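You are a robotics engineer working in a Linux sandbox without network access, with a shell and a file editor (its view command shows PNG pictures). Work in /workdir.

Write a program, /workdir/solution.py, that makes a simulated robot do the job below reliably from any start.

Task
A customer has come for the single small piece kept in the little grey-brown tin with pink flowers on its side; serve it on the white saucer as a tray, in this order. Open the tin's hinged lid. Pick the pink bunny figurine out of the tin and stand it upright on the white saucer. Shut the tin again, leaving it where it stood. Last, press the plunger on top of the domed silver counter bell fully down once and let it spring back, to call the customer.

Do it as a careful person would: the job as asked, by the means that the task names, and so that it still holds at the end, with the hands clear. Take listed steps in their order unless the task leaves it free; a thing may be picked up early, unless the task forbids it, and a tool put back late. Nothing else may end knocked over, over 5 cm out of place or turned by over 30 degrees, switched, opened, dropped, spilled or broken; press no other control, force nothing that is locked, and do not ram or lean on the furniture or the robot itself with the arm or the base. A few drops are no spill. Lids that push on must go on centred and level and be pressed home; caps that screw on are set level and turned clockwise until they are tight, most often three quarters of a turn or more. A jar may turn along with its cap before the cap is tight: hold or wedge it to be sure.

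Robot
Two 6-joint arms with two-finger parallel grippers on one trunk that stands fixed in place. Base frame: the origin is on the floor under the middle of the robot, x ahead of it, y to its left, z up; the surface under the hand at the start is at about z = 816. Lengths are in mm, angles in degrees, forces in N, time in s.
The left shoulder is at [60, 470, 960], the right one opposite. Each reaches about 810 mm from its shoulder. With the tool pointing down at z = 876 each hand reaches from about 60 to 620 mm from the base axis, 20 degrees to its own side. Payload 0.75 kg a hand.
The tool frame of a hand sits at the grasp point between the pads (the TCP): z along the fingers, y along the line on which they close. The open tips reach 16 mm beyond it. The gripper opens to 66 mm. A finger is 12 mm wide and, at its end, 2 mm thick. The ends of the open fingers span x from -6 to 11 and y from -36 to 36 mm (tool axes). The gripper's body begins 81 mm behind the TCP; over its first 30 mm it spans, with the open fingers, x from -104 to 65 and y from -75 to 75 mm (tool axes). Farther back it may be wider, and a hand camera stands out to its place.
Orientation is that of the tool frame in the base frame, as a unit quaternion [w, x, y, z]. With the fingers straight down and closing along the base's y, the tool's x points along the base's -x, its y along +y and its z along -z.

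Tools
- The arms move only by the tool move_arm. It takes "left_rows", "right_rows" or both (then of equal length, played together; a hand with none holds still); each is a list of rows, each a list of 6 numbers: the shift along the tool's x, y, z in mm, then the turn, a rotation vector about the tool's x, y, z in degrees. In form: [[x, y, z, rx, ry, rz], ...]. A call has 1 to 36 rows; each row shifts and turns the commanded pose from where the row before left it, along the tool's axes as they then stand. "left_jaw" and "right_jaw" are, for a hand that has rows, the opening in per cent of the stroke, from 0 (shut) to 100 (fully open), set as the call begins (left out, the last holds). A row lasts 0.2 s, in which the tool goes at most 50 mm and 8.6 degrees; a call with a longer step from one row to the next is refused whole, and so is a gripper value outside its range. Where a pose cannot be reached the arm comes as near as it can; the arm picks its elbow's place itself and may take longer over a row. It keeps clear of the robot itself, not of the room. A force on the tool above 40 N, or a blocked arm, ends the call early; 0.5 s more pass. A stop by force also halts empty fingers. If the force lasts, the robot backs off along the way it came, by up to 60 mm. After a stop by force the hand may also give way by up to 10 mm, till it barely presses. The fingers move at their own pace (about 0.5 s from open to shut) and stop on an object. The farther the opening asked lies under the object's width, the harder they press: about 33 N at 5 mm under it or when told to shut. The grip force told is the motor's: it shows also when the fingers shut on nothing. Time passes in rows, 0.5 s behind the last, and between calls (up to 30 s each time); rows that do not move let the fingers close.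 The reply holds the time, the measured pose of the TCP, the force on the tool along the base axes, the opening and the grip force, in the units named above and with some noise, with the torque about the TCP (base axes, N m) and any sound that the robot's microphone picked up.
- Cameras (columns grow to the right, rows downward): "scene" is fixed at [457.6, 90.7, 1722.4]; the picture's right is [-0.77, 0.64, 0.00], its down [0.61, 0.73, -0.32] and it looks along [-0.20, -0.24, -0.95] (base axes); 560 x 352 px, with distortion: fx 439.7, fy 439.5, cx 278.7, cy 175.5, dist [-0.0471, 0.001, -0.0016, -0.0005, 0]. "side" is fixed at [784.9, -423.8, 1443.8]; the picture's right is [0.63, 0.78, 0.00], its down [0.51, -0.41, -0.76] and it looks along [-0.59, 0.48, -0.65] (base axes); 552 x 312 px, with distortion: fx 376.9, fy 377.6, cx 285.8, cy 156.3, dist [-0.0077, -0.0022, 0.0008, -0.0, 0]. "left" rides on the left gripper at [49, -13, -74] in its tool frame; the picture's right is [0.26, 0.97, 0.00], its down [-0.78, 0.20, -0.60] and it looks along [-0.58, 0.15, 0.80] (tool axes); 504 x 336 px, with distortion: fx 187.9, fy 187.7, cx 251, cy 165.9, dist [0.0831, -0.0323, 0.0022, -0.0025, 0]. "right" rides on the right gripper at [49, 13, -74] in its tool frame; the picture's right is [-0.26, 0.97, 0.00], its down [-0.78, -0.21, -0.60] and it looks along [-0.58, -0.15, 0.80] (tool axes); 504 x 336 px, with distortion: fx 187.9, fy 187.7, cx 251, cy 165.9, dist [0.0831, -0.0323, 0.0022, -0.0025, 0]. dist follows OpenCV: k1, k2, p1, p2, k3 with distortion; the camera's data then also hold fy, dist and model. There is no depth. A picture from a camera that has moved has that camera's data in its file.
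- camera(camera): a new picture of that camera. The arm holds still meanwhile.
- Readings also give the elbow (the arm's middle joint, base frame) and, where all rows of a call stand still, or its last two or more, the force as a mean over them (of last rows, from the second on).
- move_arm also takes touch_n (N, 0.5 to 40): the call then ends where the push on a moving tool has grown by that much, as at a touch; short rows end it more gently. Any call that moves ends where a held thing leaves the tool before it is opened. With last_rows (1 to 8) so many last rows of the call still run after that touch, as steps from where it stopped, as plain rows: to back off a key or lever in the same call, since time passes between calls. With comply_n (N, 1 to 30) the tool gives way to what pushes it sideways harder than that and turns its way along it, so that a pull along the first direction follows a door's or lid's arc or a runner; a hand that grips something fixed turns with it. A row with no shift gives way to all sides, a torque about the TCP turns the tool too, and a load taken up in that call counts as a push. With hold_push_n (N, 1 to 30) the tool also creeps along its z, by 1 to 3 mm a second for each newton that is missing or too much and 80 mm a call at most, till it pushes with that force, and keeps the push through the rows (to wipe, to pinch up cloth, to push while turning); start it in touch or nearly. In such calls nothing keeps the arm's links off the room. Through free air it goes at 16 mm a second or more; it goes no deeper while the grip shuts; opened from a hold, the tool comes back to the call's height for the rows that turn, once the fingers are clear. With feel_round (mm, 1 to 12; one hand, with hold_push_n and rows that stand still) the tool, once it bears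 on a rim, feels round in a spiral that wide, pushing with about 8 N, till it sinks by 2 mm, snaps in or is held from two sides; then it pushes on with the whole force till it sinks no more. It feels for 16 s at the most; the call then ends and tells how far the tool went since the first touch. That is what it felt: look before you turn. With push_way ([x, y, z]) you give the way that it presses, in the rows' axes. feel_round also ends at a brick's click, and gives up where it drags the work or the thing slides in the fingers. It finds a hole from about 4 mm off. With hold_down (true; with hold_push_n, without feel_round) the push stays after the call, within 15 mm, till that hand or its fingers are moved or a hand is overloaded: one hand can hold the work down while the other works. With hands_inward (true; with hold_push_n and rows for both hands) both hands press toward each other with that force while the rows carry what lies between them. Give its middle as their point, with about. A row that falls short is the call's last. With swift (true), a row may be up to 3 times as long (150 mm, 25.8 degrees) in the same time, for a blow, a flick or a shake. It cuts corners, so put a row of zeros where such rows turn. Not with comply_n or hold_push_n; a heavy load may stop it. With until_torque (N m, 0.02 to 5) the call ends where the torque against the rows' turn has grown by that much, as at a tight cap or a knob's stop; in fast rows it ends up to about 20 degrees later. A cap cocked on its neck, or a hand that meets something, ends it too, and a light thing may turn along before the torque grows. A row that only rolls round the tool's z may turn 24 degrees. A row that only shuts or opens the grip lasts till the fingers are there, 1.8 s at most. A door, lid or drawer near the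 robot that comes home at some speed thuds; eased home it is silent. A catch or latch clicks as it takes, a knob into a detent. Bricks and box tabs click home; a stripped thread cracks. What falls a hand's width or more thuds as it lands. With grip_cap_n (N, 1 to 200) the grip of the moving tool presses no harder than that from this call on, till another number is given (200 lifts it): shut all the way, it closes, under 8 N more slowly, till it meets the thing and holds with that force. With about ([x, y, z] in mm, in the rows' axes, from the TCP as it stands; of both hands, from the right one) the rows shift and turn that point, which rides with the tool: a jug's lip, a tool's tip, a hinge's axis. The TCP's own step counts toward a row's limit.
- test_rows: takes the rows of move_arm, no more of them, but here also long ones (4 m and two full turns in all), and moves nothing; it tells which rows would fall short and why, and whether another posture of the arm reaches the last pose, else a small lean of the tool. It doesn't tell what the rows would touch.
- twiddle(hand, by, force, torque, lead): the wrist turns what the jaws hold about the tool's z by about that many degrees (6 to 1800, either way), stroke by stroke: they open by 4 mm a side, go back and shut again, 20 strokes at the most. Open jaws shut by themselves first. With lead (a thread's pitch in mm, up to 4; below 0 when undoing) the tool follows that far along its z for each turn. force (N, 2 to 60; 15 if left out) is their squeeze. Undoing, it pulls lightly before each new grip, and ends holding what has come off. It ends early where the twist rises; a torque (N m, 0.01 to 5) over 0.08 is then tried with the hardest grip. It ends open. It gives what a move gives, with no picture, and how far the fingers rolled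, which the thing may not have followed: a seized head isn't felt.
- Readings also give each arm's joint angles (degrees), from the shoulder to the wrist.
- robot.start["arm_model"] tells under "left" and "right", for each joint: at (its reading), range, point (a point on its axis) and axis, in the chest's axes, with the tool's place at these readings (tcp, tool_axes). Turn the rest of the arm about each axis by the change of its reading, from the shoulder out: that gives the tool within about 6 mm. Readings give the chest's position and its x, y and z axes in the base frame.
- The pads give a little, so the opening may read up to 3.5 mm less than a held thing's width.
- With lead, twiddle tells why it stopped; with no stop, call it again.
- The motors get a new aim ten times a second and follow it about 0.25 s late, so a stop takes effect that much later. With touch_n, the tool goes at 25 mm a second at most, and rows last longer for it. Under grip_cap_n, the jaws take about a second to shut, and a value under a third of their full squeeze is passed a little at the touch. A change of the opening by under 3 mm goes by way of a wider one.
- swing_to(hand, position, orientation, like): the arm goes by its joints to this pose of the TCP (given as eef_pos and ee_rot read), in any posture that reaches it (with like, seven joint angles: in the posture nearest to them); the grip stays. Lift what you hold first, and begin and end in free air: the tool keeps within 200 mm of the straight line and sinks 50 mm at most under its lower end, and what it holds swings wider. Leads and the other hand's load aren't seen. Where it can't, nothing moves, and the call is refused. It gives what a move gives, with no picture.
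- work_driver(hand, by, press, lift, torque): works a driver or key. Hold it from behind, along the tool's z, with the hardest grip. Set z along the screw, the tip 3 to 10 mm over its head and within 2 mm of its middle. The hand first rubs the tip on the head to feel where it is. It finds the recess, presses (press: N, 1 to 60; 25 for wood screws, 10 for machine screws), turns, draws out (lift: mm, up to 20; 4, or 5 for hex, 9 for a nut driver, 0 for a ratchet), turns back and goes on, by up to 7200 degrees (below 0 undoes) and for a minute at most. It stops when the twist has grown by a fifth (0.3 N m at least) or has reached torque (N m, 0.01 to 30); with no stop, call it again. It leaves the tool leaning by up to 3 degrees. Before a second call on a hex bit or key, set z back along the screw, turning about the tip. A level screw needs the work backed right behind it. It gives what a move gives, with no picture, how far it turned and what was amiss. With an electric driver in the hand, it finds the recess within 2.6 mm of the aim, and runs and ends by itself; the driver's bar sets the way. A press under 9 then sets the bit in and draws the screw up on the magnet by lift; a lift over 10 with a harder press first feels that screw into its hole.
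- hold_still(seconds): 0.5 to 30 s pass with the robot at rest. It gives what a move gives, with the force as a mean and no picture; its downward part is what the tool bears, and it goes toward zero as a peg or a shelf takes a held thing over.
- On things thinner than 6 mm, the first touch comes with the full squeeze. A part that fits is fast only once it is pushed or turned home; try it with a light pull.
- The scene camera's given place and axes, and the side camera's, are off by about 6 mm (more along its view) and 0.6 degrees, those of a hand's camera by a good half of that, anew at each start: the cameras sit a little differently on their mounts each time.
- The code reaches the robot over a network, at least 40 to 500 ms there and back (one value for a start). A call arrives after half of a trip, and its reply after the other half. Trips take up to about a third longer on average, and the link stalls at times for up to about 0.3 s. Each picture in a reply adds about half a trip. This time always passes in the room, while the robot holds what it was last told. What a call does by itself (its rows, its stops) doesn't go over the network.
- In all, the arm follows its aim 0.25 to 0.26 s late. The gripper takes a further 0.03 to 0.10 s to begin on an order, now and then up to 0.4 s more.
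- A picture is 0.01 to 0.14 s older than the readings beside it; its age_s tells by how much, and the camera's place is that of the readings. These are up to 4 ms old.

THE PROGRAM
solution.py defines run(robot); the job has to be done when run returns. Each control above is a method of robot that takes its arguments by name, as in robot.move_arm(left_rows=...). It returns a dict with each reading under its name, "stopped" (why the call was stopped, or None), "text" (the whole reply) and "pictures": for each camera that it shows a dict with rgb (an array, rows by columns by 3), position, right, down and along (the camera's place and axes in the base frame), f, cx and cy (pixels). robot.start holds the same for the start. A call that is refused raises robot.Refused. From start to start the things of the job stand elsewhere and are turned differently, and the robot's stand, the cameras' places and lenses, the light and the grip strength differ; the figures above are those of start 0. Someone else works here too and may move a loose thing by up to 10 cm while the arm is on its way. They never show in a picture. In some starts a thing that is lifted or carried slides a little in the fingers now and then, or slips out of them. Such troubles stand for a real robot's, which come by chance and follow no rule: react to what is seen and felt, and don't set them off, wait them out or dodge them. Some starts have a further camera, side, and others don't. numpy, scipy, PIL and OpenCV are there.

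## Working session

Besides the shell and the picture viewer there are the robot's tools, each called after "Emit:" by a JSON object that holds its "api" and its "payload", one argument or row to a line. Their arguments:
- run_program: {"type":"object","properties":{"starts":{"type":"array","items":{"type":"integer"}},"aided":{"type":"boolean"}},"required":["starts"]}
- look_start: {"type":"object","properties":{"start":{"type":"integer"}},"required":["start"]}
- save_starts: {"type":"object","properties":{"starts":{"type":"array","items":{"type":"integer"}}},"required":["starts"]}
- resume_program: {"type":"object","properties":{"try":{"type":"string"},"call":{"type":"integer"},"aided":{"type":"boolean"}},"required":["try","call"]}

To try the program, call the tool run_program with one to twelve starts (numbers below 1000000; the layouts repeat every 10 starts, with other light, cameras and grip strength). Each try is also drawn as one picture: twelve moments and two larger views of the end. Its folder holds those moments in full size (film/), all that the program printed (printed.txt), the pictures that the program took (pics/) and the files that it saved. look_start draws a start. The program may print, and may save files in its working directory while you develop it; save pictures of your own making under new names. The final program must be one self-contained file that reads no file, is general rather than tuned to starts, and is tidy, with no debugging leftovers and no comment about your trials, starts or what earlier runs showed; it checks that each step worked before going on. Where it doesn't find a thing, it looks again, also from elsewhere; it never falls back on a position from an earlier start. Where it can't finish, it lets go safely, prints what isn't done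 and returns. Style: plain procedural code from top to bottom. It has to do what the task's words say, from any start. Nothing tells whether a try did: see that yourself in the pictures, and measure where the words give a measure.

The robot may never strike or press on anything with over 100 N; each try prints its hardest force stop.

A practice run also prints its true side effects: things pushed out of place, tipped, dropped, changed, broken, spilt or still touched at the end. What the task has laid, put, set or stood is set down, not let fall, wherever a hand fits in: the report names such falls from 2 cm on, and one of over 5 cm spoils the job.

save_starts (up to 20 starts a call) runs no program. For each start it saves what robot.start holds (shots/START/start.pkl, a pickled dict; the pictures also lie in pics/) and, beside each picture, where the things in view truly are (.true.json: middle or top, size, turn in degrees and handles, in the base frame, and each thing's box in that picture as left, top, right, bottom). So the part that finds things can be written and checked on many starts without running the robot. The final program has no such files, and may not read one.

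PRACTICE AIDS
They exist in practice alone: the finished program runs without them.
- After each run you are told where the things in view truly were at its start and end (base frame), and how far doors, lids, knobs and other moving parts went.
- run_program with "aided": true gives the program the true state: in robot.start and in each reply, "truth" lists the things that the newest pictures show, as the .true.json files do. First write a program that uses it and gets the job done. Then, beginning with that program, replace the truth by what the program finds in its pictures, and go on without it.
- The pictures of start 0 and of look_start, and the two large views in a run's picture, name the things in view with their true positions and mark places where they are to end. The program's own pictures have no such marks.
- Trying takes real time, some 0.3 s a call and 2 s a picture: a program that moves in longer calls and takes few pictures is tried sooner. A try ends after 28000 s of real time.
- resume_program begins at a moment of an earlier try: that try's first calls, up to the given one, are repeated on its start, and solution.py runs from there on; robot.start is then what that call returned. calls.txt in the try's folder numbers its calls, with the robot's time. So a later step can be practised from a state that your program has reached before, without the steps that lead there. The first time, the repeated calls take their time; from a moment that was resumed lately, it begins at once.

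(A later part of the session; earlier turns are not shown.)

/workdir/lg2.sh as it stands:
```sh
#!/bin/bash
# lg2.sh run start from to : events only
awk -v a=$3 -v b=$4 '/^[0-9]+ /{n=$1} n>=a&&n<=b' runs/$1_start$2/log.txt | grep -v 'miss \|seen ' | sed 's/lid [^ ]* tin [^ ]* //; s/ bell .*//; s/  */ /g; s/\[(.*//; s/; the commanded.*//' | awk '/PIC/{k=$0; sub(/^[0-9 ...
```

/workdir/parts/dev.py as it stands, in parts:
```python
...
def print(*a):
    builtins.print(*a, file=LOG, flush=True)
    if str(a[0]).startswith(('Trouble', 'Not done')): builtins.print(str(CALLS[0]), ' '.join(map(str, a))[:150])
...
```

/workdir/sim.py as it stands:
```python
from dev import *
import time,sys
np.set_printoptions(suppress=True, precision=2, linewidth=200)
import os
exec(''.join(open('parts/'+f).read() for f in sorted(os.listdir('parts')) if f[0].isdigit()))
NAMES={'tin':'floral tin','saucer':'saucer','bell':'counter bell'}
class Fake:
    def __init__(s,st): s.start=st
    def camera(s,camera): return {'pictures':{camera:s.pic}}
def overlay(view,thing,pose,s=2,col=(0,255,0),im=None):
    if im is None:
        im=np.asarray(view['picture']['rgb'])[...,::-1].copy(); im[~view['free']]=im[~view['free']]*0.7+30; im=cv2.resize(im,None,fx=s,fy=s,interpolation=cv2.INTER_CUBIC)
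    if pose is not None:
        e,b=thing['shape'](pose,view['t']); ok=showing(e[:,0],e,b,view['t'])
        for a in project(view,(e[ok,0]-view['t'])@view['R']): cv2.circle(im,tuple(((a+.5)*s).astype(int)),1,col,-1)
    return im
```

Emit:
{"api": "run_program", "payload": {
  "starts": [200,201,202,203,204,205,206,207,208,209],
  "aided": false
}}

```text
start 200: the program ran to its end; ended at 258 s after 88 calls; force stops 0; side effects: none; picture: runs/034_start200/film.png
truly, at the start (base frame, mm): floral tin lid middle [420.0, -50.0, 884.0], turned to -0.0 degrees (shut 0.0, open 100.0); saucer middle [326.0, -228.0, 826.0], turned 171.0 degrees; bell plunger middle [380.0, 120.0, 873.0], slid to -0.0 (shut 0.0, open 6.0); counter bell middle [380.0, 120.0, 839.0], turned -90.0 degrees; floral tin middle [419.0, -50.0, 846.0], turned -90.0 degrees; piggy bank middle [618.0, 104.0, 874.0], turned -70.0 degrees; tag drawer middle [397.0, 42.0, 706.0], slid to 0.0 (shut 0.0, open 340.0); dip dish middle [580.0, -70.0, 831.0], turned -90.0 degrees; rubber price stamp middle [540.0, -190.0, 855.0], turned -90.0 degrees; pad of price tickets middle [555.0, -300.0, 821.0], turned -90.0 degrees; coin middle [685.0, -20.0, 817.0], turned -90.0 degrees; coin middle [672.0, -85.0, 817.0], turned 50.0 degrees; coin middle [700.0, -55.0, 817.0], turned -20.0 degrees
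truly, at the end (base frame, mm): floral tin lid middle [420.0, -52.0, 884.0], turned to -0.0 degrees (shut 0.0, open 100.0); pink bunny figurine middle [323.0, -228.0, 850.0], turned -92.0 degrees; saucer middle [326.0, -228.0, 826.0], turned 171.0 degrees; bell plunger middle [380.0, 120.0, 873.0], slid to -0.0 (shut 0.0, open 6.0); ink pad middle [544.0, -445.0, 823.0], turned -90.0 degrees; sponge middle [560.0, -570.0, 832.0]; cloth drawer middle [397.0, -562.0, 706.0], slid to 0.0 (shut 0.0, open 340.0); pad of price tickets middle [555.0, -300.0, 821.0], turned -90.0 degrees; ink pad lid middle [616.0, -445.0, 819.0], turned to 180.0 degrees (shut 0.0, open 180.0); counter bell middle [380.0, 120.0, 839.0], turned -90.0 degrees
truly, parts that move: floral tin lid turns from 0 (shut) to 100 (open) degrees: -0 at the start, -0 to 100 on the way, -0 at the end; bell plunger slides from 0 (shut) to 6 (open) mm: -0 at the start, -0 to 6 on the way, -0 at the end; tag drawer slides from 0 (shut) to 340 (open) mm: 0 at the start, 0 to 0 on the way, 0 at the end; cloth drawer slides from 0 (shut) to 340 (open) mm: 0 at the start, 0 to 0 on the way, 0 at the end; ink pad lid turns from 0 (shut) to 180 (open) degrees: 180 at the start, 180 to 180 on the way, 180 at the end; kitchen scale tare button slides from 0 (shut) to 2 (open) mm: -0 at the start, -0 to -0 on the way, -0 at the end

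start 201: the program ran to its end; ended at 343 s after 124 calls; force stops 0; side effects: none; picture: runs/034_start201/film.png
truly, at the start (base frame, mm): floral tin lid middle [470.0, 50.0, 884.0], turned to -0.0 degrees (shut 0.0, open 100.0); saucer middle [409.0, -228.0, 826.0], turned -4.0 degrees; bell plunger middle [430.0, 220.0, 873.0], slid to -0.0 (shut 0.0, open 6.0); counter bell middle [430.0, 220.0, 839.0], turned -90.0 degrees; floral tin middle [469.0, 50.0, 846.0], turned -90.0 degrees; piggy bank middle [669.0, 204.0, 874.0], turned -70.0 degrees; tag drawer middle [447.0, 142.0, 706.0], slid to 0.0 (shut 0.0, open 340.0); dip dish middle [630.0, 30.0, 831.0], turned -90.0 degrees; rubber price stamp middle [590.0, -90.0, 855.0], turned -90.0 degrees; coin middle [735.0, 80.0, 817.0], turned -90.0 degrees; pad of price tickets middle [605.0, -200.0, 821.0], turned -90.0 degrees
truly, at the end (base frame, mm): floral tin lid middle [468.0, 49.0, 884.0], turned to -0.0 degrees (shut 0.0, open 100.0); pink bunny figurine middle [407.0, -227.0, 850.0], turned -87.0 degrees; saucer middle [409.0, -228.0, 826.0], turned -4.0 degrees; bell plunger middle [431.0, 219.0, 873.0], slid to -0.0 (shut 0.0, open 6.0); counter bell middle [431.0, 219.0, 839.0], turned -90.0 degrees; cloth drawer middle [447.0, -462.0, 706.0], slid to 0.0 (shut 0.0, open 340.0); sponge middle [610.0, -470.0, 832.0]; ink pad middle [594.0, -345.0, 823.0], turned -90.0 degrees
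truly, parts that move: floral tin lid turns from 0 (shut) to 100 (open) degrees: -0 at the start, -0 to 94.5 on the way, -0 at the end; bell plunger slides from 0 (shut) to 6 (open) mm: -0 at the start, -0 to 6 on the way, -0 at the end; tag drawer slides from 0 (shut) to 340 (open) mm: 0 at the start, 0 to 0 on the way, 0 at the end; cloth drawer slides from 0 (shut) to 340 (open) mm: 0 at the start, 0 to 0 on the way, 0 at the end; ink pad lid turns from 0 (shut) to 180 (open) degrees: 180 at the start, 180 to 180 on the way, 180 at the end; kitchen scale tare button slides from 0 (shut) to 2 (open) mm: -0 at the start, -0 to -0 on the way, -0 at the end

start 202: the program ran to its end; ended at 273 s after 92 calls; force stops 0; side effects: none; picture: runs/034_start202/film.png
truly, at the start (base frame, mm): floral tin lid middle [420.0, -50.0, 884.0], turned to -0.0 degrees (shut 0.0, open 100.0); saucer middle [337.0, -232.0, 826.0], turned 149.0 degrees; bell plunger middle [380.0, 120.0, 873.0], slid to -0.0 (shut 0.0, open 6.0); counter bell middle [380.0, 120.0, 839.0], turned -90.0 degrees; floral tin middle [419.0, -50.0, 846.0], turned -90.0 degrees; rubber price stamp middle [540.0, -190.0, 855.0], turned -90.0 degrees; pad of price tickets middle [555.0, -300.0, 821.0], turned -90.0 degrees; piggy bank middle [618.0, 104.0, 874.0], turned -70.0 degrees; tag drawer middle [397.0, 42.0, 706.0], slid to 0.0 (shut 0.0, open 340.0); dip dish middle [580.0, -70.0, 831.0], turned -90.0 degrees; ink pad middle [544.0, -445.0, 823.0], turned -90.0 degrees; ball of wrapping paper middle [680.0, -184.0, 830.0]; ink pad lid middle [616.0, -445.0, 819.0], turned to 180.0 degrees (shut 0.0, open 180.0); coin middle [685.0, -20.0, 817.0], turned -90.0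 degrees; coin middle [672.0, -85.0, 817.0], turned 50.0 degrees; coin middle [700.0, -55.0, 817.0], turned -20.0 degrees
truly, at the end (base frame, mm): floral tin lid middle [425.0, -52.0, 884.0], turned to -0.0 degrees (shut 0.0, open 100.0); pink bunny figurine middle [336.0, -231.0, 850.0], turned -96.0 degrees; saucer middle [337.0, -232.0, 826.0], turned 149.0 degrees; bell plunger middle [380.0, 119.0, 873.0], slid to -0.0 (shut 0.0, open 6.0); ink pad middle [544.0, -445.0, 823.0], turned -90.0 degrees; sponge middle [560.0, -570.0, 832.0]; cloth drawer middle [397.0, -562.0, 706.0], slid to 0.0 (shut 0.0, open 340.0); pad of price tickets middle [555.0, -300.0, 821.0], turned -90.0 degrees; ink pad lid middle [616.0, -445.0, 819.0], turned to 180.0 degrees (shut 0.0, open 180.0); counter bell middle [380.0, 119.0, 839.0], turned -90.0 degrees
truly, parts that move: floral tin lid turns from 0 (shut) to 100 (open) degrees: -0 at the start, -0 to 95.9 on the way, -0 at the end; bell plunger slides from 0 (shut) to 6 (open) mm: -0 at the start, -0 to 6 on the way, -0 at the end; tag drawer slides from 0 (shut) to 340 (open) mm: 0 at the start, 0 to 0 on the way, 0 at the end; ink pad lid turns from 0 (shut) to 180 (open) degrees: 180 at the start, 180 to 180 on the way, 180 at the end; cloth drawer slides from 0 (shut) to 340 (open) mm: 0 at the start, 0 to 0 on the way, 0 at the end

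start 203: the program ran to its end; ended at 256 s after 92 calls; force stops 0; side effects: none; picture: runs/034_start203/film.png
truly, at the start (base frame, mm): floral tin lid middle [420.0, 0.0, 884.0], turned to -0.0 degrees (shut 0.0, open 100.0); saucer middle [367.0, -286.0, 826.0], turned 123.0 degrees; bell plunger middle [380.0, 170.0, 873.0], slid to -0.0 (shut 0.0, open 6.0); counter bell middle [380.0, 170.0, 839.0], turned -90.0 degrees; floral tin middle [419.0, 0.0, 846.0], turned -90.0 degrees; piggy bank middle [618.0, 154.0, 874.0], turned -70.0 degrees; tag drawer middle [397.0, 92.0, 706.0], slid to 0.0 (shut 0.0, open 340.0); rubber price stamp middle [540.0, -140.0, 855.0], turned -90.0 degrees; dip dish middle [580.0, -20.0, 831.0], turned -90.0 degrees; pad of price tickets middle [555.0, -250.0, 821.0], turned -90.0 degrees; ink pad middle [544.0, -395.0, 823.0], turned -90.0 degrees; coin middle [685.0, 30.0, 817.0], turned -90.0 degrees
truly, at the end (base frame, mm): floral tin lid middle [416.0, 3.0, 884.0], turned to -0.0 degrees (shut 0.0, open 100.0); pink bunny figurine middle [367.0, -284.0, 850.0], turned -90.0 degrees; saucer middle [367.0, -286.0, 826.0], turned 123.0 degrees; bell plunger middle [380.0, 169.0, 873.0], slid to -0.0 (shut 0.0, open 6.0); sponge middle [560.0, -520.0, 832.0]; ink pad middle [544.0, -395.0, 823.0], turned -90.0 degrees; cloth drawer middle [397.0, -512.0, 706.0], slid to 0.0 (shut 0.0, open 340.0); counter bell middle [380.0, 169.0, 839.0], turned -90.0 degrees; ink pad lid middle [616.0, -395.0, 819.0], turned to 180.0 degrees (shut 0.0, open 180.0); pad of price tickets middle [555.0, -250.0, 821.0], turned -90.0 degrees
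truly, parts that move: floral tin lid turns from 0 (shut) to 100 (open) degrees: -0 at the start, -0 to 97.4 on the way, -0 at the end; bell plunger slides from 0 (shut) to 6 (open) mm: -0 at the start, -0 to 6 on the way, -0 at the end; tag drawer slides from 0 (shut) to 340 (open) mm: 0 at the start, 0 to 0 on the way, 0 at the end; cloth drawer slides from 0 (shut) to 340 (open) mm: 0 at the start, 0 to 0 on the way, 0 at the end; ink pad lid turns from 0 (shut) to 180 (open) degrees: 180 at the start, 180 to 180 on the way, 180 at the end; cash box catch turns from 0 (shut) to 90 (open) degrees: 0 at the start, 0 to 0 on the way, 0 at the end; cash box lid turns from 0 (shut) to 100 (open) degrees: -0 at the start, -0 to -0 on the way, -0 at the end; kitchen scale tare button slides from 0 (shut) to 2 (open) mm: -0 at the start, -0 to -0 on the way, -0 at the end

start 204: the program ran to its end; ended at 286 s after 95 calls; force stops 0; side effects: none; picture: runs/034_start204/film.png
truly, at the start (base frame, mm): floral tin lid middle [420.0, -50.0, 884.0], turned to -0.0 degrees (shut 0.0, open 100.0); saucer middle [369.0, -224.0, 826.0], turned 152.0 degrees; bell plunger middle [380.0, 120.0, 873.0], slid to -0.0 (shut 0.0, open 6.0); counter bell middle [380.0, 120.0, 839.0], turned -90.0 degrees; floral tin middle [419.0, -50.0, 846.0], turned -90.0 degrees; rubber price stamp middle [540.0, -190.0, 855.0], turned -90.0 degrees; piggy bank middle [618.0, 104.0, 874.0], turned -70.0 degrees; dip dish middle [580.0, -70.0, 831.0], turned -90.0 degrees; pad of price tickets middle [555.0, -300.0, 821.0], turned -90.0 degrees; tag drawer middle [397.0, 42.0, 706.0], slid to 0.0 (shut 0.0, open 340.0); ball of wrapping paper middle [680.0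, -184.0, 830.0]; coin middle [672.0, -85.0, 817.0], turned 50.0 degrees; ink pad middle [544.0, -445.0, 823.0], turned -90.0 degrees; coin middle [685.0, -20.0, 817.0], turned -90.0 degrees; coin middle [700.0, -55.0, 817.0], turned -20.0 degrees
truly, at the end (base frame, mm): floral tin lid middle [418.0, -49.0, 884.0], turned to -0.0 degrees (shut 0.0, open 100.0); pink bunny figurine middle [367.0, -224.0, 850.0], turned -96.0 degrees; saucer middle [369.0, -224.0, 826.0], turned 152.0 degrees; bell plunger middle [380.0, 119.0, 873.0], slid to -0.0 (shut 0.0, open 6.0); ink pad middle [544.0, -445.0, 823.0], turned -90.0 degrees; sponge middle [560.0, -570.0, 832.0]; cloth drawer middle [397.0, -562.0, 706.0], slid to 0.0 (shut 0.0, open 340.0); pad of price tickets middle [555.0, -300.0, 821.0], turned -90.0 degrees; ink pad lid middle [616.0, -445.0, 819.0], turned to 180.0 degrees (shut 0.0, open 180.0); counter bell middle [380.0, 119.0, 839.0], turned -90.0 degrees
truly, parts that move: floral tin lid turns from 0 (shut) to 100 (open) degrees: -0 at the start, -0 to 98.7 on the way, -0 at the end; bell plunger slides from 0 (shut) to 6 (open) mm: -0 at the start, -0 to 6 on the way, -0 at the end; tag drawer slides from 0 (shut) to 340 (open) mm: 0 at the start, 0 to 0 on the way, 0 at the end; cloth drawer slides from 0 (shut) to 340 (open) mm: 0 at the start, 0 to 0 on the way, 0 at the end; ink pad lid turns from 0 (shut) to 180 (open) degrees: 180 at the start, 180 to 180 on the way, 180 at the end; kitchen scale tare button slides from 0 (shut) to 2 (open) mm: -0 at the start, -0 to -0 on the way, -0 at the end

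start 205: the program ran to its end; ended at 268 s after 94 calls; force stops 0; side effects: none; picture: runs/034_start205/film.png
truly, at the start (base frame, mm): floral tin lid middle [470.0, 0.0, 884.0], turned to -0.0 degrees (shut 0.0, open 100.0); saucer middle [418.0, -221.0, 826.0], turned 168.0 degrees; bell plunger middle [430.0, 170.0, 873.0], slid to -0.0 (shut 0.0, open 6.0); counter bell middle [430.0, 170.0, 839.0], turned -90.0 degrees; floral tin middle [469.0, 0.0, 846.0], turned -90.0 degrees; rubber price stamp middle [590.0, -140.0, 855.0], turned -90.0 degrees; pad of price tickets middle [605.0, -250.0, 821.0], turned -90.0 degrees; tag drawer middle [447.0, 92.0, 706.0], slid to 0.0 (shut 0.0, open 340.0); dip dish middle [630.0, -20.0, 831.0], turned -90.0 degrees; piggy bank middle [668.0, 154.0, 874.0], turned -70.0 degrees; ink pad middle [594.0, -395.0, 823.0], turned -90.0 degrees
truly, at the end (base frame, mm): floral tin lid middle [469.0, -3.0, 884.0], turned to -0.0 degrees (shut 0.0, open 100.0); pink bunny figurine middle [417.0, -219.0, 850.0], turned -93.0 degrees; saucer middle [418.0, -221.0, 826.0], turned 168.0 degrees; bell plunger middle [430.0, 170.0, 873.0], slid to -0.0 (shut 0.0, open 6.0); cloth drawer middle [447.0, -512.0, 706.0], slid to 0.0 (shut 0.0, open 340.0); ink pad middle [594.0, -395.0, 823.0], turned -90.0 degrees; counter bell middle [430.0, 170.0, 839.0], turned -90.0 degrees; sponge middle [610.0, -520.0, 832.0]
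truly, parts that move: floral tin lid turns from 0 (shut) to 100 (open) degrees: -0 at the start, -0 to 97.9 on the way, -0 at the end; bell plunger slides from 0 (shut) to 6 (open) mm: -0 at the start, -0 to 6 on the way, -0 at the end; tag drawer slides from 0 (shut) to 340 (open) mm: 0 at the start, 0 to 0 on the way, 0 at the end; cloth drawer slides from 0 (shut) to 340 (open) mm: 0 at the start, 0 to 0 on the way, 0 at the end; ink pad lid turns from 0 (shut) to 180 (open) degrees: 180 at the start, 180 to 180 on the way, 180 at the end; kitchen scale tare button slides from 0 (shut) to 2 (open) mm: -0 at the start, -0 to -0 on the way, -0 at the end

start 206: the program ran to its end; ended at 593 s after 200 calls; force stops 0; side effects: none; picture: runs/034_start206/film.png
truly, at the start (base frame, mm): floral tin lid middle [420.0, 50.0, 884.0], turned to -0.0 degrees (shut 0.0, open 100.0); saucer middle [388.0, -282.0, 826.0], turned 58.0 degrees; bell plunger middle [380.0, 220.0, 873.0], slid to -0.0 (shut 0.0, open 6.0); floral tin middle [419.0, 50.0, 846.0], turned -90.0 degrees; rubber price stamp middle [540.0, -90.0, 855.0], turned -90.0 degrees; counter bell middle [380.0, 220.0, 839.0], turned -90.0 degrees; pad of price tickets middle [555.0, -200.0, 821.0], turned -90.0 degrees; dip dish middle [580.0, 30.0, 831.0], turned -90.0 degrees; piggy bank middle [618.0, 204.0, 874.0], turned -70.0 degrees; ink pad middle [544.0, -345.0, 823.0], turned -90.0 degrees; ball of wrapping paper middle [680.0, -84.0, 830.0]; tag drawer middle [397.0, 142.0, 706.0], slid to 0.0 (shut 0.0, open 340.0); coin middle [672.0, 15.0, 817.0], turned 50.0 degrees; ink pad lid middle [616.0, -345.0, 819.0], turned to 180.0 degrees (shut 0.0, open 180.0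); coin middle [700.0, 45.0, 817.0], turned -20.0 degrees; coin middle [685.0, 80.0, 817.0], turned -90.0 degrees
truly, at the end (base frame, mm): floral tin lid middle [422.0, 50.0, 884.0], turned to -0.0 degrees (shut 0.0, open 100.0); pink bunny figurine middle [394.0, -281.0, 850.0], turned 90.0 degrees; saucer middle [388.0, -282.0, 826.0], turned 58.0 degrees; bell plunger middle [380.0, 220.0, 873.0], slid to -0.0 (shut 0.0, open 6.0); counter bell middle [380.0, 220.0, 839.0], turned -90.0 degrees; sponge middle [560.0, -470.0, 832.0]; cloth drawer middle [397.0, -462.0, 706.0], slid to 0.0 (shut 0.0, open 340.0); ink pad middle [544.0, -345.0, 823.0], turned -90.0 degrees; cash box lid middle [608.0, -670.0, 888.0], turned to -0.0 degrees (shut 0.0, open 100.0); ink pad lid middle [616.0, -345.0, 819.0], turned to 180.0 degrees (shut 0.0, open 180.0); cash box middle [612.0, -670.0, 842.0], turned -90.0 degrees
truly, parts that move: floral tin lid turns from 0 (shut) to 100 (open) degrees: -0 at the start, -0 to 95.7 on the way, -0 at the end; bell plunger slides from 0 (shut) to 6 (open) mm: -0 at the start, -0 to 6 on the way, -0 at the end; tag drawer slides from 0 (shut) to 340 (open) mm: 0 at the start, 0 to 0 on the way, 0 at the end; ink pad lid turns from 0 (shut) to 180 (open) degrees: 180 at the start, 180 to 180 on the way, 180 at the end; cloth drawer slides from 0 (shut) to 340 (open) mm: 0 at the start, 0 to 0 on the way, 0 at the end; cash box catch turns from 0 (shut) to 90 (open) degrees: 0 at the start, 0 to 0 on the way, 0 at the end; cash box lid turns from 0 (shut) to 100 (open) degrees: -0 at the start, -0 to -0 on the way, -0 at the end; kitchen scale tare button slides from 0 (shut) to 2 (open) mm: -0 at the start, -0 to -0 on the way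, -0 at the end
73 Trouble: the bunny is not as it was.
134 Trouble: the bunny slipped out of the fingers.

start 207: the program ran to its end; ended at 400 s after 129 calls; force stops 0; side effects: none; picture: runs/034_start207/film.png
truly, at the start (base frame, mm): floral tin lid middle [520.0, 50.0, 884.0], turned to -0.0 degrees (shut 0.0, open 100.0); saucer middle [424.0, -185.0, 826.0], turned -2.0 degrees; bell plunger middle [480.0, 220.0, 873.0], slid to -0.0 (shut 0.0, open 6.0); counter bell middle [480.0, 220.0, 839.0], turned -90.0 degrees; floral tin middle [519.0, 50.0, 846.0], turned -90.0 degrees; tag drawer middle [497.0, 142.0, 706.0], slid to 0.0 (shut 0.0, open 340.0); rubber price stamp middle [640.0, -90.0, 855.0], turned -90.0 degrees; dip dish middle [680.0, 30.0, 831.0], turned -90.0 degrees; piggy bank middle [719.0, 204.0, 874.0], turned -70.0 degrees
truly, at the end (base frame, mm): floral tin lid middle [519.0, 47.0, 884.0], turned to -0.0 degrees (shut 0.0, open 100.0); pink bunny figurine middle [424.0, -184.0, 850.0], turned -87.0 degrees; saucer middle [424.0, -185.0, 826.0], turned -2.0 degrees; bell plunger middle [480.0, 220.0, 873.0], slid to -0.0 (shut 0.0, open 6.0); counter bell middle [480.0, 220.0, 839.0], turned -90.0 degrees; cloth drawer middle [497.0, -462.0, 706.0], slid to 0.0 (shut 0.0, open 340.0); sponge middle [660.0, -470.0, 832.0]
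truly, parts that move: floral tin lid turns from 0 (shut) to 100 (open) degrees: -0 at the start, -0 to 96.9 on the way, -0 at the end; bell plunger slides from 0 (shut) to 6 (open) mm: -0 at the start, -0 to 6 on the way, -0 at the end; tag drawer slides from 0 (shut) to 340 (open) mm: 0 at the start, 0 to 0 on the way, 0 at the end; cloth drawer slides from 0 (shut) to 340 (open) mm: 0 at the start, 0 to 0 on the way, 0 at the end; ink pad lid turns from 0 (shut) to 180 (open) degrees: 180 at the start, 180 to 180 on the way, 180 at the end; kitchen scale tare button slides from 0 (shut) to 2 (open) mm: -0 at the start, -0 to -0 on the way, -0 at the end

start 208: the program ran to its end; ended at 250 s after 88 calls; force stops 0; side effects: none; picture: runs/034_start208/film.png
truly, at the start (base frame, mm): floral tin lid middle [420.0, 0.0, 884.0], turned to -0.0 degrees (shut 0.0, open 100.0); saucer middle [330.0, -213.0, 826.0], turned -127.0 degrees; bell plunger middle [380.0, 170.0, 873.0], slid to -0.0 (shut 0.0, open 6.0); counter bell middle [380.0, 170.0, 839.0], turned -90.0 degrees; floral tin middle [419.0, 0.0, 846.0], turned -90.0 degrees; piggy bank middle [618.0, 154.0, 874.0], turned -70.0 degrees; tag drawer middle [397.0, 92.0, 706.0], slid to 0.0 (shut 0.0, open 340.0); dip dish middle [580.0, -20.0, 831.0], turned -90.0 degrees; rubber price stamp middle [540.0, -140.0, 855.0], turned -90.0 degrees; pad of price tickets middle [555.0, -250.0, 821.0], turned -90.0 degrees; coin middle [685.0, 30.0, 817.0], turned -90.0 degrees; coin middle [672.0, -35.0, 817.0], turned 50.0 degrees; coin middle [700.0, -5.0, 817.0], turned -20.0 degrees
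truly, at the end (base frame, mm): floral tin lid middle [418.0, 2.0, 884.0], turned to -0.0 degrees (shut 0.0, open 100.0); pink bunny figurine middle [329.0, -213.0, 850.0], turned -92.0 degrees; saucer middle [330.0, -213.0, 826.0], turned -127.0 degrees; bell plunger middle [380.0, 170.0, 873.0], slid to -0.0 (shut 0.0, open 6.0); sponge middle [560.0, -520.0, 832.0]; ink pad middle [544.0, -395.0, 823.0], turned -90.0 degrees; cloth drawer middle [397.0, -512.0, 706.0], slid to 0.0 (shut 0.0, open 340.0); counter bell middle [380.0, 170.0, 839.0], turned -90.0 degrees; ink pad lid middle [616.0, -395.0, 819.0], turned to 180.0 degrees (shut 0.0, open 180.0); pad of price tickets middle [555.0, -250.0, 821.0], turned -90.0 degrees; cash box lid middle [608.0, -720.0, 888.0], turned to -0.0 degrees (shut 0.0, open 100.0)
truly, parts that move: floral tin lid turns from 0 (shut) to 100 (open) degrees: -0 at the start, -0 to 96.2 on the way, -0 at the end; bell plunger slides from 0 (shut) to 6 (open) mm: -0 at the start, -0 to 6 on the way, -0 at the end; tag drawer slides from 0 (shut) to 340 (open) mm: 0 at the start, 0 to 0 on the way, 0 at the end; cloth drawer slides from 0 (shut) to 340 (open) mm: 0 at the start, 0 to 0 on the way, 0 at the end; ink pad lid turns from 0 (shut) to 180 (open) degrees: 180 at the start, 180 to 180 on the way, 180 at the end; cash box lid turns from 0 (shut) to 100 (open) degrees: -0 at the start, -0 to -0 on the way, -0 at the end; kitchen scale tare button slides from 0 (shut) to 2 (open) mm: -0 at the start, -0 to -0 on the way, -0 at the end

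start 209: the program ran to its end; ended at 344 s after 127 calls; force stops 0; side effects: none; picture: runs/034_start209/film.png
truly, at the start (base frame, mm): floral tin lid middle [470.0, 0.0, 884.0], turned to -0.0 degrees (shut 0.0, open 100.0); saucer middle [421.0, -254.0, 826.0], turned 13.0 degrees; bell plunger middle [430.0, 170.0, 873.0], slid to -0.0 (shut 0.0, open 6.0); counter bell middle [430.0, 170.0, 839.0], turned -90.0 degrees; floral tin middle [469.0, 0.0, 846.0], turned -90.0 degrees; rubber price stamp middle [590.0, -140.0, 855.0], turned -90.0 degrees; tag drawer middle [447.0, 92.0, 706.0], slid to 0.0 (shut 0.0, open 340.0); piggy bank middle [668.0, 154.0, 874.0], turned -70.0 degrees; pad of price tickets middle [605.0, -250.0, 821.0], turned -90.0 degrees; dip dish middle [630.0, -20.0, 831.0], turned -90.0 degrees
truly, at the end (base frame, mm): floral tin lid middle [468.0, 2.0, 884.0], turned to -0.0 degrees (shut 0.0, open 100.0); pink bunny figurine middle [419.0, -253.0, 850.0], turned -87.0 degrees; saucer middle [421.0, -254.0, 826.0], turned 13.0 degrees; bell plunger middle [430.0, 170.0, 873.0], slid to -0.0 (shut 0.0, open 6.0); cloth drawer middle [447.0, -512.0, 706.0], slid to 0.0 (shut 0.0, open 340.0); sponge middle [610.0, -520.0, 832.0]; ink pad middle [594.0, -395.0, 823.0], turned -90.0 degrees; counter bell middle [430.0, 170.0, 839.0], turned -90.0 degrees
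truly, parts that move: floral tin lid turns from 0 (shut) to 100 (open) degrees: -0 at the start, -0 to 96.5 on the way, -0 at the end; bell plunger slides from 0 (shut) to 6 (open) mm: -0 at the start, -0 to 6 on the way, -0 at the end; tag drawer slides from 0 (shut) to 340 (open) mm: 0 at the start, 0 to 0 on the way, 0 at the end; cloth drawer slides from 0 (shut) to 340 (open) mm: 0 at the start, 0 to 0 on the way, 0 at the end; ink pad lid turns from 0 (shut) to 180 (open) degrees: 180 at the start, 180 to 180 on the way, 180 at the end; kitchen scale tare button slides from 0 (shut) to 2 (open) mm: -0 at the start, -0 to -0 on the way, -0 at the end
```

```bash
cd /workdir && python3 sm.py 034; ./lg2.sh 034 206 28 175 | cut -c1-190
```

```text
200 t258 n88 |open@3 |serv@32 |shut@61 |ring@73 click pressed [-1. 1. 5.6] True True tin0.89 in0.90 saucer1.00 held0.92 bell1.00
201 t343 n124 |open@3 |serv@32 |shut@98 |ring@110 click pressed [-0.4 0.5 5.6] True True tin0.91 in0.93 held0.88 saucer1.00 bell1.00
202 t272 n92 |open@3 |serv@31 held46:[2,-1,-14,-1,1] |shut@62 |ring@77 click pressed [-1.1 0.9 6.2] True True tin0.86 in0.88 saucer1.00 held0.92 bell1.00
203 t256 n92 |open@3 |serv@33 |shut@64 |ring@77 click pressed [-1.2 0.8 5.5] True True tin0.91 in0.92 saucer1.00 held0.91 bell1.00
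204 t286 n95 |open@3 |serv@35 |shut@67 |ring@80 click pressed [-0.2 0.9 5.9] True True tin0.90 in0.86 saucer1.00 held0.92 bell1.00
205 t268 n94 |open@3 |serv@35 held49:[-2,1,-19,3,0] |shut@65 |ring@78 click pressed [-1.6 2.4 5.7] True True tin0.87 in0.88 saucer1.00 held0.91 bell1.00
206 t592 n200 |open@3 |serv@33 <73 the bunny is not as it was.> <134 the bunny slipped out of the fingers.> |shut@172 |ring@186 click pressed [-0.1 1.3 5.9] True True tin0.91 in0.84 held0.90 saucer1.00 bell1.00
207 t400 n129 |open@3 |serv@35 |shut@102 |ring@115 click pressed [-1. 0.7 6.3] True True tin0.83 in0.90 held0.90 saucer1.00 bell1.00
208 t250 n88 |open@3 |serv@31 |shut@62 |ring@74 click pressed [-0. 1.6 6.5] True True tin0.92 in0.94 saucer1.00 held0.95 bell1.00
209 t344 n127 |open@3 |serv@34 |shut@100 |ring@113 click pressed [-1.1 0. 5.6] True True tin0.90 in0.88 held0.87 saucer1.00 bell1.00
28 l t77 9 [392.1 42.9 913.2] F [-7. 10. 3.] gap 45.5 0.0 
32 l t90 11 [380.3 46.8 974.8] F [-9. 17. -5.] gap 65.7 0.1 
33 PIC left
== serve_bunny
 bunny in tin [425.7 49. 819.9 0.1 -0.3 -2.4 0. ] support 0.84
37 PIC scene
39 PIC left
40 l t108 8 [425.5 46.7 919.7] F [-12. 16. -1.] gap 45.7 0.2 
 bunny in tin [424.4 49.1 820.4 -0.5 0.1 -2.9 0. ] support 0.84
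47 l t119 4 [425.1 46.4 860.7] F [-5. 6. 3.] gap 33.6 19.3 
 held [316.5 49.6 847.4 -0.2 0.1 -1.2 0. ] -> [316.1 50. 847.9 0. 0.3 -1.5 0. ] support 0.91
 held [315. 50.9 833.2 -0. -0. -1. 0. ] -> [315.2 50.8 833. -0.4 -0.2 -1.7 0. ] support 0.90
62 l t143 4 [317.7 46.9 857.3] F [ 1. -1. 1.] gap 51.5 0.0 
66 l t154 25 [ 270.2 484.5 1056.4] F [ 0. -2. -9.] gap 65.5 0.1 
68 PIC right
 both [321.1 55.5 815.9 -0.2 -1. -3. 0. ] merit 2.48
71 r t193 17 [320.5 54.9 975.2] F [ -9. -26. -7.] gap 48.0 0.1 
 again [321.1 55.5 815.9 -0.2 -1. -3. 0. ] support 0.00 grasp 0
Trouble: the bunny is not as it was.
74 l t198 4 [ 270. 484.8 1060.4] F [ 2. -1. 0.] gap 65.5 0.1 
76 r t200 4 [322.2 56.6 904.1] F [ -9. -23. -3.] gap 48.0 0.1 
80 r t208 7 [280.7 48.7 966.1] F [-1. -4. 2.] gap 65.8 0.0 
 both [305. 115.4 829.3 -52.8 -71.9 7.1 0. ] merit 2.46
85 PIC scene
86 l t247 21 [265.2 137.9 971.6] F [-5. 8. 0.] gap 47.5 0.0 
88 PIC left
 again [297.7 109. 832.8 -65.3 -73. 1.3 0. ] support 1.00 grasp 1
 again [297.5 109.4 832.2 -65.4 -72.2 1.7 0. ] support 1.00 grasp 1
93 l t267 4 [256.3 134.7 834.8] F [-1. -2. 2.] gap 25.1 17.0 
 held [316.1 24.6 843.5 0.2 -0.1 -91.4 0. ] -> [317. 23.2 843.8 -1.2 -1.1 -89.6 0. ] support 1.00
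 held [315.7 24.1 834.4 -0. -0.1 -89.9 0. ] -> [315.5 24.3 833.9 -0.1 -0. -89.2 0. ] support 1.00
114 l t313 4 [305.6 14.8 860.7] F [-3. 5. 4.] gap 51.8 0.0 
118 l t327 35 [ 274.6 435.5 1049.9] F [10. -3. 4.] gap 65.9 0.1 
121 PIC right
 both [319.5 27.8 816. 0.1 -0.7 -84.5 0. ] merit 2.53
124 r t374 18 [320.2 27.2 974.3] F [-15. -22. -7.] gap 48.0 0.1 
 again [317.7 24.8 815. 0.1 -1.6 -86.5 0. ] support 0.99 grasp 1
 again [317.2 25.5 814.4 -0.3 -1.7 -86. 0. ] support 0.98 grasp 1
131 r t384 4 [316. 25.5 852.8] F [ -6. -11. 1.] gap 33.7 18.6 
133 r t386 9 [320. 23.9 885.4] F [ -2. -3. -10.] gap 29.4 17.8 
134 r t393 35 [ 342.6 -103.1 894.9] F [-10. -13. -2.] gap 0.0 4.5 stopped in row 29 (right hand): the held thing left the tool
Trouble: the bunny slipped out of the fingers.
135 l t394 4 [ 272.1 483.5 1060.3] F [ 0. -0. -1.] gap 65.9 0.0 
137 r t398 4 [ 343. -100.8 895.7] F [4. 6. 3.] gap 14.0 0.1 
141 r t408 21 [ 304.9 -101.2 968.7] F [ 7. 16. 1.] gap 65.9 0.2 
 both [ 338.2 -70.1 816.1 0.2 -0.9 -119.4 0. ] merit 2.49
145 r t445 10 [338. -71.8 973.7] F [-10. -14. -6.] gap 48.1 0.1 
 again [ 336.2 -70.8 815.4 -0.2 -1.6 -118.4 0. ] support 1.00 grasp 0
 again [ 335.4 -70.4 815.5 -0. -1.9 -118.5 0. ] support 1.00 grasp 0
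152 r t455 4 [335.7 -70.3 855.8] F [2. 2. 9.] gap 33.4 18.2 
 held [ 373.3 -282.5 850. 0.5 1.1 178.1 0. ] -> [ 373.8 -282.6 849.2 3. 2.6 176. 0. ] support 0.99
 held [ 385.1 -280.6 834.9 0.2 0.6 177. 0. ] -> [ 385.1 -280.5 835.2 0.2 -0.4 176.9 0. ] support 0.98
165 r t479 4 [ 390.9 -277.9 863.5] F [2. 0. 1.] gap 52.5 0.0 
169 r t488 7 [ 355.5 -277.7 970. ] F [11. 9. 3.] gap 65.5 0.0 
 both [ 389.9 -279.1 821.7 0.1 0.1 -184. 0. ] merit 2.46
== shut_tin
175 PIC left
```

View /workdir/runs/034_start206/film.png

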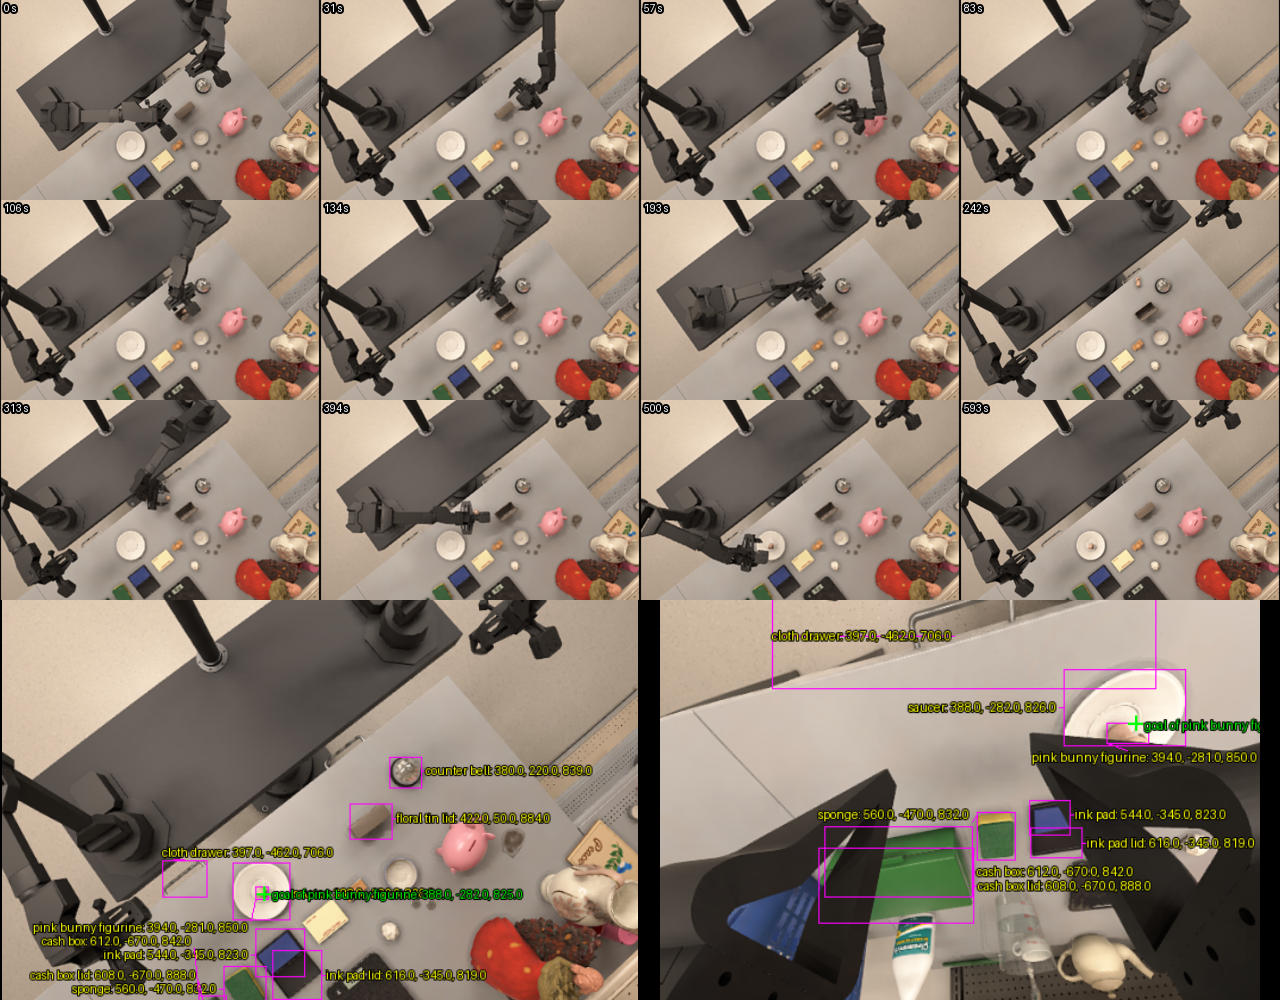

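```bash
cd /workdir && sed -n '/^62 l/,/^86 l/p' runs/034_start206/log.txt | cut -c1-200; ls runs/034_start206/pics | sed -n 1,80p | tr '\n' ' '; ls runs/034_start206/film; cat show.py
```

```text
62 l t143 4 [317.7  46.9 857.3] F [ 1. -1.  1.] gap 51.5 0.0  
63 l t143 1 [317.7  46.9 857.3] F [ 1. -2.  1.] gap 51.5 0.1  
64 l t146 12 [316.1  47.8 906.3] F [  0.   2. -10.] gap 51.5 0.1  
      miss [ 0.2  0.7 -3.8] joints [-0.1  0.4  0.   0.1 -0.  -0.1] moved [ 0.2 -3.9 -3.7  1.3  7.7 -2.4]
65 l t149 9 [315.5  48.6 975.8] F [ 0.  3. -9.] gap 51.5 0.1  
      miss [-1.   0.4 -1. ] joints [-0.  -0.3  0.7  0.2 -0.6 -0.1] moved [-0.  -3.9 -7.5  1.3 10.7 -3.5]
66 l t154 25 [ 270.2  484.5 1056.4] F [ 0. -2. -9.] gap 65.5 0.1  
      miss [-1.7  1.   0.5] joints [-1.7 -0.7  0.3  1.5 -0.2 -1.3] moved [-68.8 -51.4  41.5  16.1  15.3 -71.3]
67 r t161 30 [277.   45.8 957.2] F [ -6. -27.  -6.] gap 65.9 0.0  
      miss [ 0.1 -0.9 -7.8] joints [ 0.2  1.  -0.2 -0.4  0.6 -0.2] moved [ 78.8  67.6 -63.5 -23.1  -9.7  81. ]
68 PIC right
69 r t171 16 [300.3  31.6 967.4] F [10. 21.  1.] gap 65.9 0.0  
      miss [-1.   1.4  1.8] joints [ 0.1 -0.2  0.1  0.2 -0.4  0.2] moved [ -7.5 -11.6  17.7  13.  -20.7 -51.6]
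70 PIC right
   both [321.1  55.5 815.9  -0.2  -1.   -3.    0. ] merit 2.48
71 r t193 17 [320.5  54.9 975.2] F [ -9. -26.  -7.] gap 48.0 0.1  
      miss [-0.4 -0.6 -0.8] joints [ 0.1  0.1 -0.1 -0.1  0.4 -0. ] moved [  1.6   8.6 -15.7  -7.3  10.   51.3]
72 r t196 12 [321.9  56.1 903.8] F [-13. -30.  -5.] gap 48.0 0.1  
      miss [ 1.   0.6 -0.5] joints [-0.2  0.2 -0.3  0.4 -0.1  0. ] moved [ -0.7  14.7 -15.2   2.7  13.3  -4.3]
73 PIC right
   again [321.1  55.5 815.9  -0.2  -1.   -3.    0. ] support 0.00 grasp 0
Trouble: the bunny is not as it was.
74 l t198 4 [ 270.   484.8 1060.4] F [ 2. -1.  0.] gap 65.5 0.1  
75 l t199 1 [ 270.   484.8 1060.5] F [ 2. -1.  2.] gap 65.5 0.0  
76 r t200 4 [322.2  56.6 904.1] F [ -9. -23.  -3.] gap 48.0 0.1  
77 r t201 1 [322.2  56.6 904.2] F [ -8. -21.  -2.] gap 48.0 0.0  
78 r t205 14 [310.   57.5 945.2] F [11. 28.  2.] gap 48.0 0.1  
      miss [-2.   0.6  2.3] joints [ 0.2 -0.3  0.2  0.  -0.1 -0.2] moved [  1.5 -12.1  15.7  -1.8 -13.    4.6]
79 r t206 6 [310.6  56.7 974.4] F [ -1.  -3. -10.] gap 48.0 0.0  
      miss [ 0.6 -0.8 -1.6] joints [ 0.   0.3 -0.2 -0.1  0.4  0.1] moved [ 0.  -1.9 -2.  -0.1  2.2 -0.3]
80 r t208 7 [280.7  48.7 966.1] F [-1. -4.  2.] gap 65.8 0.0  
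      miss [1.3 0.5 1.9] joints [-0.  -0.2  0.1 -0.3 -0.3  0.2] moved [ 5.  -0.1  2.3 -7.   4.3  2.1]
81 PIC right
82 r t219 16 [266.4  91.5 963.4] F [ 0. -1.  5.] gap 65.8 0.0  
      miss [ 0.5 -1.2 -1. ] joints [ 0.   0.1  0.1 -0.3  0.3  0.5] moved [ -1.2   0.3  -0.3  11.  -11.3 -46.9]
83 PIC right
   both [305.  115.4 829.3 -52.8 -71.9   7.1   0. ] merit 2.46
84 r t242 32 [ 272.3 -481.3 1047.5] F [-7.  2. -8.] gap 65.8 0.1  
      miss [ 2.3 -1.3 -8.5] joints [-2.1  1.1  0.9  1.9 -1.1 -2.5] moved [-78.1 -64.   61.7  13.6  23.8 -36.8]
85 PIC scene
86 l t247 21 [265.2 137.9 971.6] F [-5.  8.  0.] gap 47.5 0.0  
000_left.json 000_left.png 000_right.json 000_right.png 000_scene.json 000_scene.png 000_side.json 000_side.png 004_scene.json 004_scene.png 007_left.json 007_left.png 011_left.json 011_left.png 013_left.json 013_left.png 016_left.json 016_left.png 023_left.json 023_left.png 033_left.json 033_left.png 036_left.json 036_left.png 044_left.json 044_left.png 046_left.json 046_left.png 049_scene.json 049_scene.png 052_left.json 052_left.png 054_left.json 054_left.png 058_left.json 058_left.png 060_left.json 060_left.png 063_left.json 063_left.png 068_left.json 068_left.png 070_left.json 070_left.png 078_left.json 078_left.png 087_right.json 087_right.png 090_right.json 090_right.png 094_right.json 094_right.png 103_right.json 103_right.png 106_right.json 106_right.png 109_scene.json 109_scene.png 112_left.json 112_left.png 115_left.json 115_left.png 117_left.json 117_left.png 119_left.json 119_left.png 128_left.json 128_left.png 130_left.json 130_left.png 140_left.json 140_left.png 150_right.json 150_right.png 152_right.json 152_right.png 156_right.json 156_right.png 158_right.json 158_right.png 00_0s.png
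01_31s.png
02_57s.png
03_83s.png
04_106s.png
05_134s.png
06_193s.png
07_242s.png
08_313s.png
09_394s.png
10_500s.png
11_593s.png
from sim import *
# show.py run_dir [numbers] : overlays of the logged hand views
d=glob.glob('runs/'+sys.argv[1].replace(':','*_start')+('' if ':' in sys.argv[1] else '*'))[0]; V=pickle.load(open(d+'/views.pkl','rb')); sel=sys.argv[2] if len(sys.argv)>2 else '0-9999'
want=set()
for r in sel.split(','): a,b=(r.split('-')*2)[:2]; want|=set(range(int(a),int(b)+1))
sc=float(sys.argv[3]) if len(sys.argv)>3 else 1; cols=int(sys.argv[4]) if len(sys.argv)>4 else 4
ims=[];L=[]
for v in V:
    if v['n'] in want:
        im=cv2.resize(np.asarray(v['picture']['rgb'])[...,::-1],None,fx=sc,fy=sc,interpolation=cv2.INTER_CUBIC)
        for name,lid,g,p,R,t,k in v['fits']:
            th=model_at({'tin':TIN,'saucer':SAUCER,'bell':BELL,'bunny':BUNNY}[name],(g if p is None else p)[6])
            overlay(dict(picture=v['picture'],R=R,t=t),th,g if p is None else p,sc,(0,0,255) if p is None else (0,255,0),im)
        ims.append(im[:int(250*sc),int(50*sc):int(450*sc)]); L.append(str(v['n']))
tile(ims,os.environ.get('OUT','viz/a.png'),cols,1,L)
```

```bash
cd /workdir && python3 show.py 034:206 68-83 1.2 3 && python3 -c "
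import cv2,numpy as np
a=cv2.imread('viz/a.png'); b=cv2.imread('runs/034_start206/film/06_193s.png'); c=cv2.imread('runs/034_start206/film/07_242s.png'); print(a.shape,b.shape)
"; sed -n 66,76p runs/034_start206/calls.txt | cut -c1-200
```

```text
(600, 1440, 3) (400, 640, 3)
66 154.5 s move_arm
67 161.3 s move_arm
68 161.3 s camera
69 171.1 s move_arm
70 171.2 s camera
71 193.2 s move_arm
72 196.3 s move_arm
73 196.4 s camera
74 198.2 s move_arm
75 198.9 s move_arm
76 200.3 s move_arm
```

View /workdir/viz/a.png

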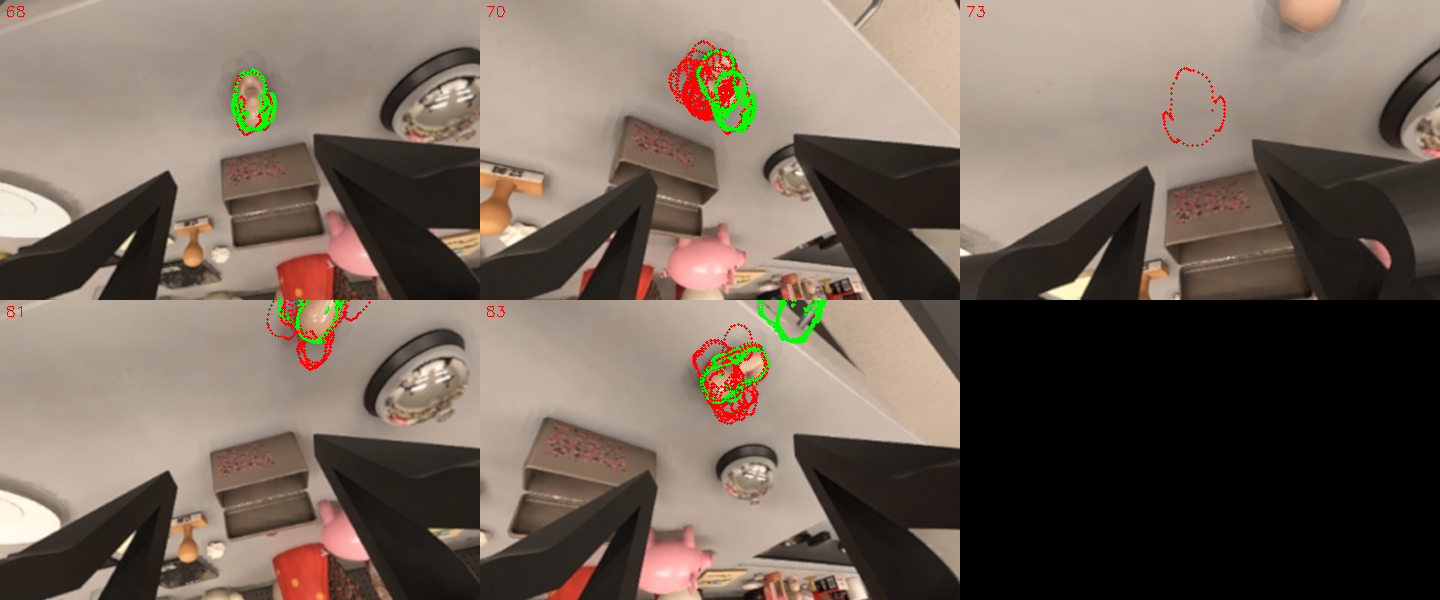

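```bash
cd /workdir && ls runs | wc -l; for d in runs/*; do if [ -f $d/log.txt ]; then grep -H "left the tool\|slipped" $d/log.txt | cut -c1-170 | head -3; fi; done | grep -v "runs/0\(2[2-9]\|3[0-3]\)" | head -40; ls runs | cut -d_ -f1 | sort | uniq -c | tr '\n' ' '
```

```text
102
runs/011_start6/log.txt:50 r t114 19 [417.   51.  912.7] F [-5. -9. -1.] gap 0.0 25.6 stopped in row 10 (right hand): the held thing left the tool; the commanded pose is 
runs/011_start6/log.txt:TROUBLE the right arm was stopped: stopped in row 10 (right hand): the held thing left the tool; the commanded pose is now the measured one
runs/016_start33/log.txt:85 r t226 9 [ 359.1 -188.7  868.9] F [3. 1. 4.] gap 0.0 7.2 stopped in row 5 (right hand): the held thing left the tool; the commanded pose is no
runs/016_start33/log.txt:Trouble: the bunny slipped out of the fingers.
runs/017_start102/log.txt:51 r t138 25 [420.6 -50.1 950.3] F [0. 0. 0.] gap 0.2 17.0 stopped in row 25 (right hand): the held thing left the tool; the commanded pose is n
runs/017_start102/log.txt:Trouble: the bunny slipped out of the fingers.
runs/034_start206/log.txt:134 r t393 35 [ 342.6 -103.1  894.9] F [-10. -13.  -2.] gap 0.0 4.5 stopped in row 29 (right hand): the held thing left the tool; the commanded 
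runs/034_start206/log.txt:Trouble: the bunny slipped out of the fingers.
      1 002       1 003       1 004       1 005      12 006       3 007       1 008       1 009       1 010       5 011       1 012       2 013       3 014       8 015       4 016      10 017       1 018       1 019       1 020       1 021       1 022       1 023       1 024       1 025       1 026       1 027       1 028       6 029      10 030       1 031       1 032       8 033      10 034 
```

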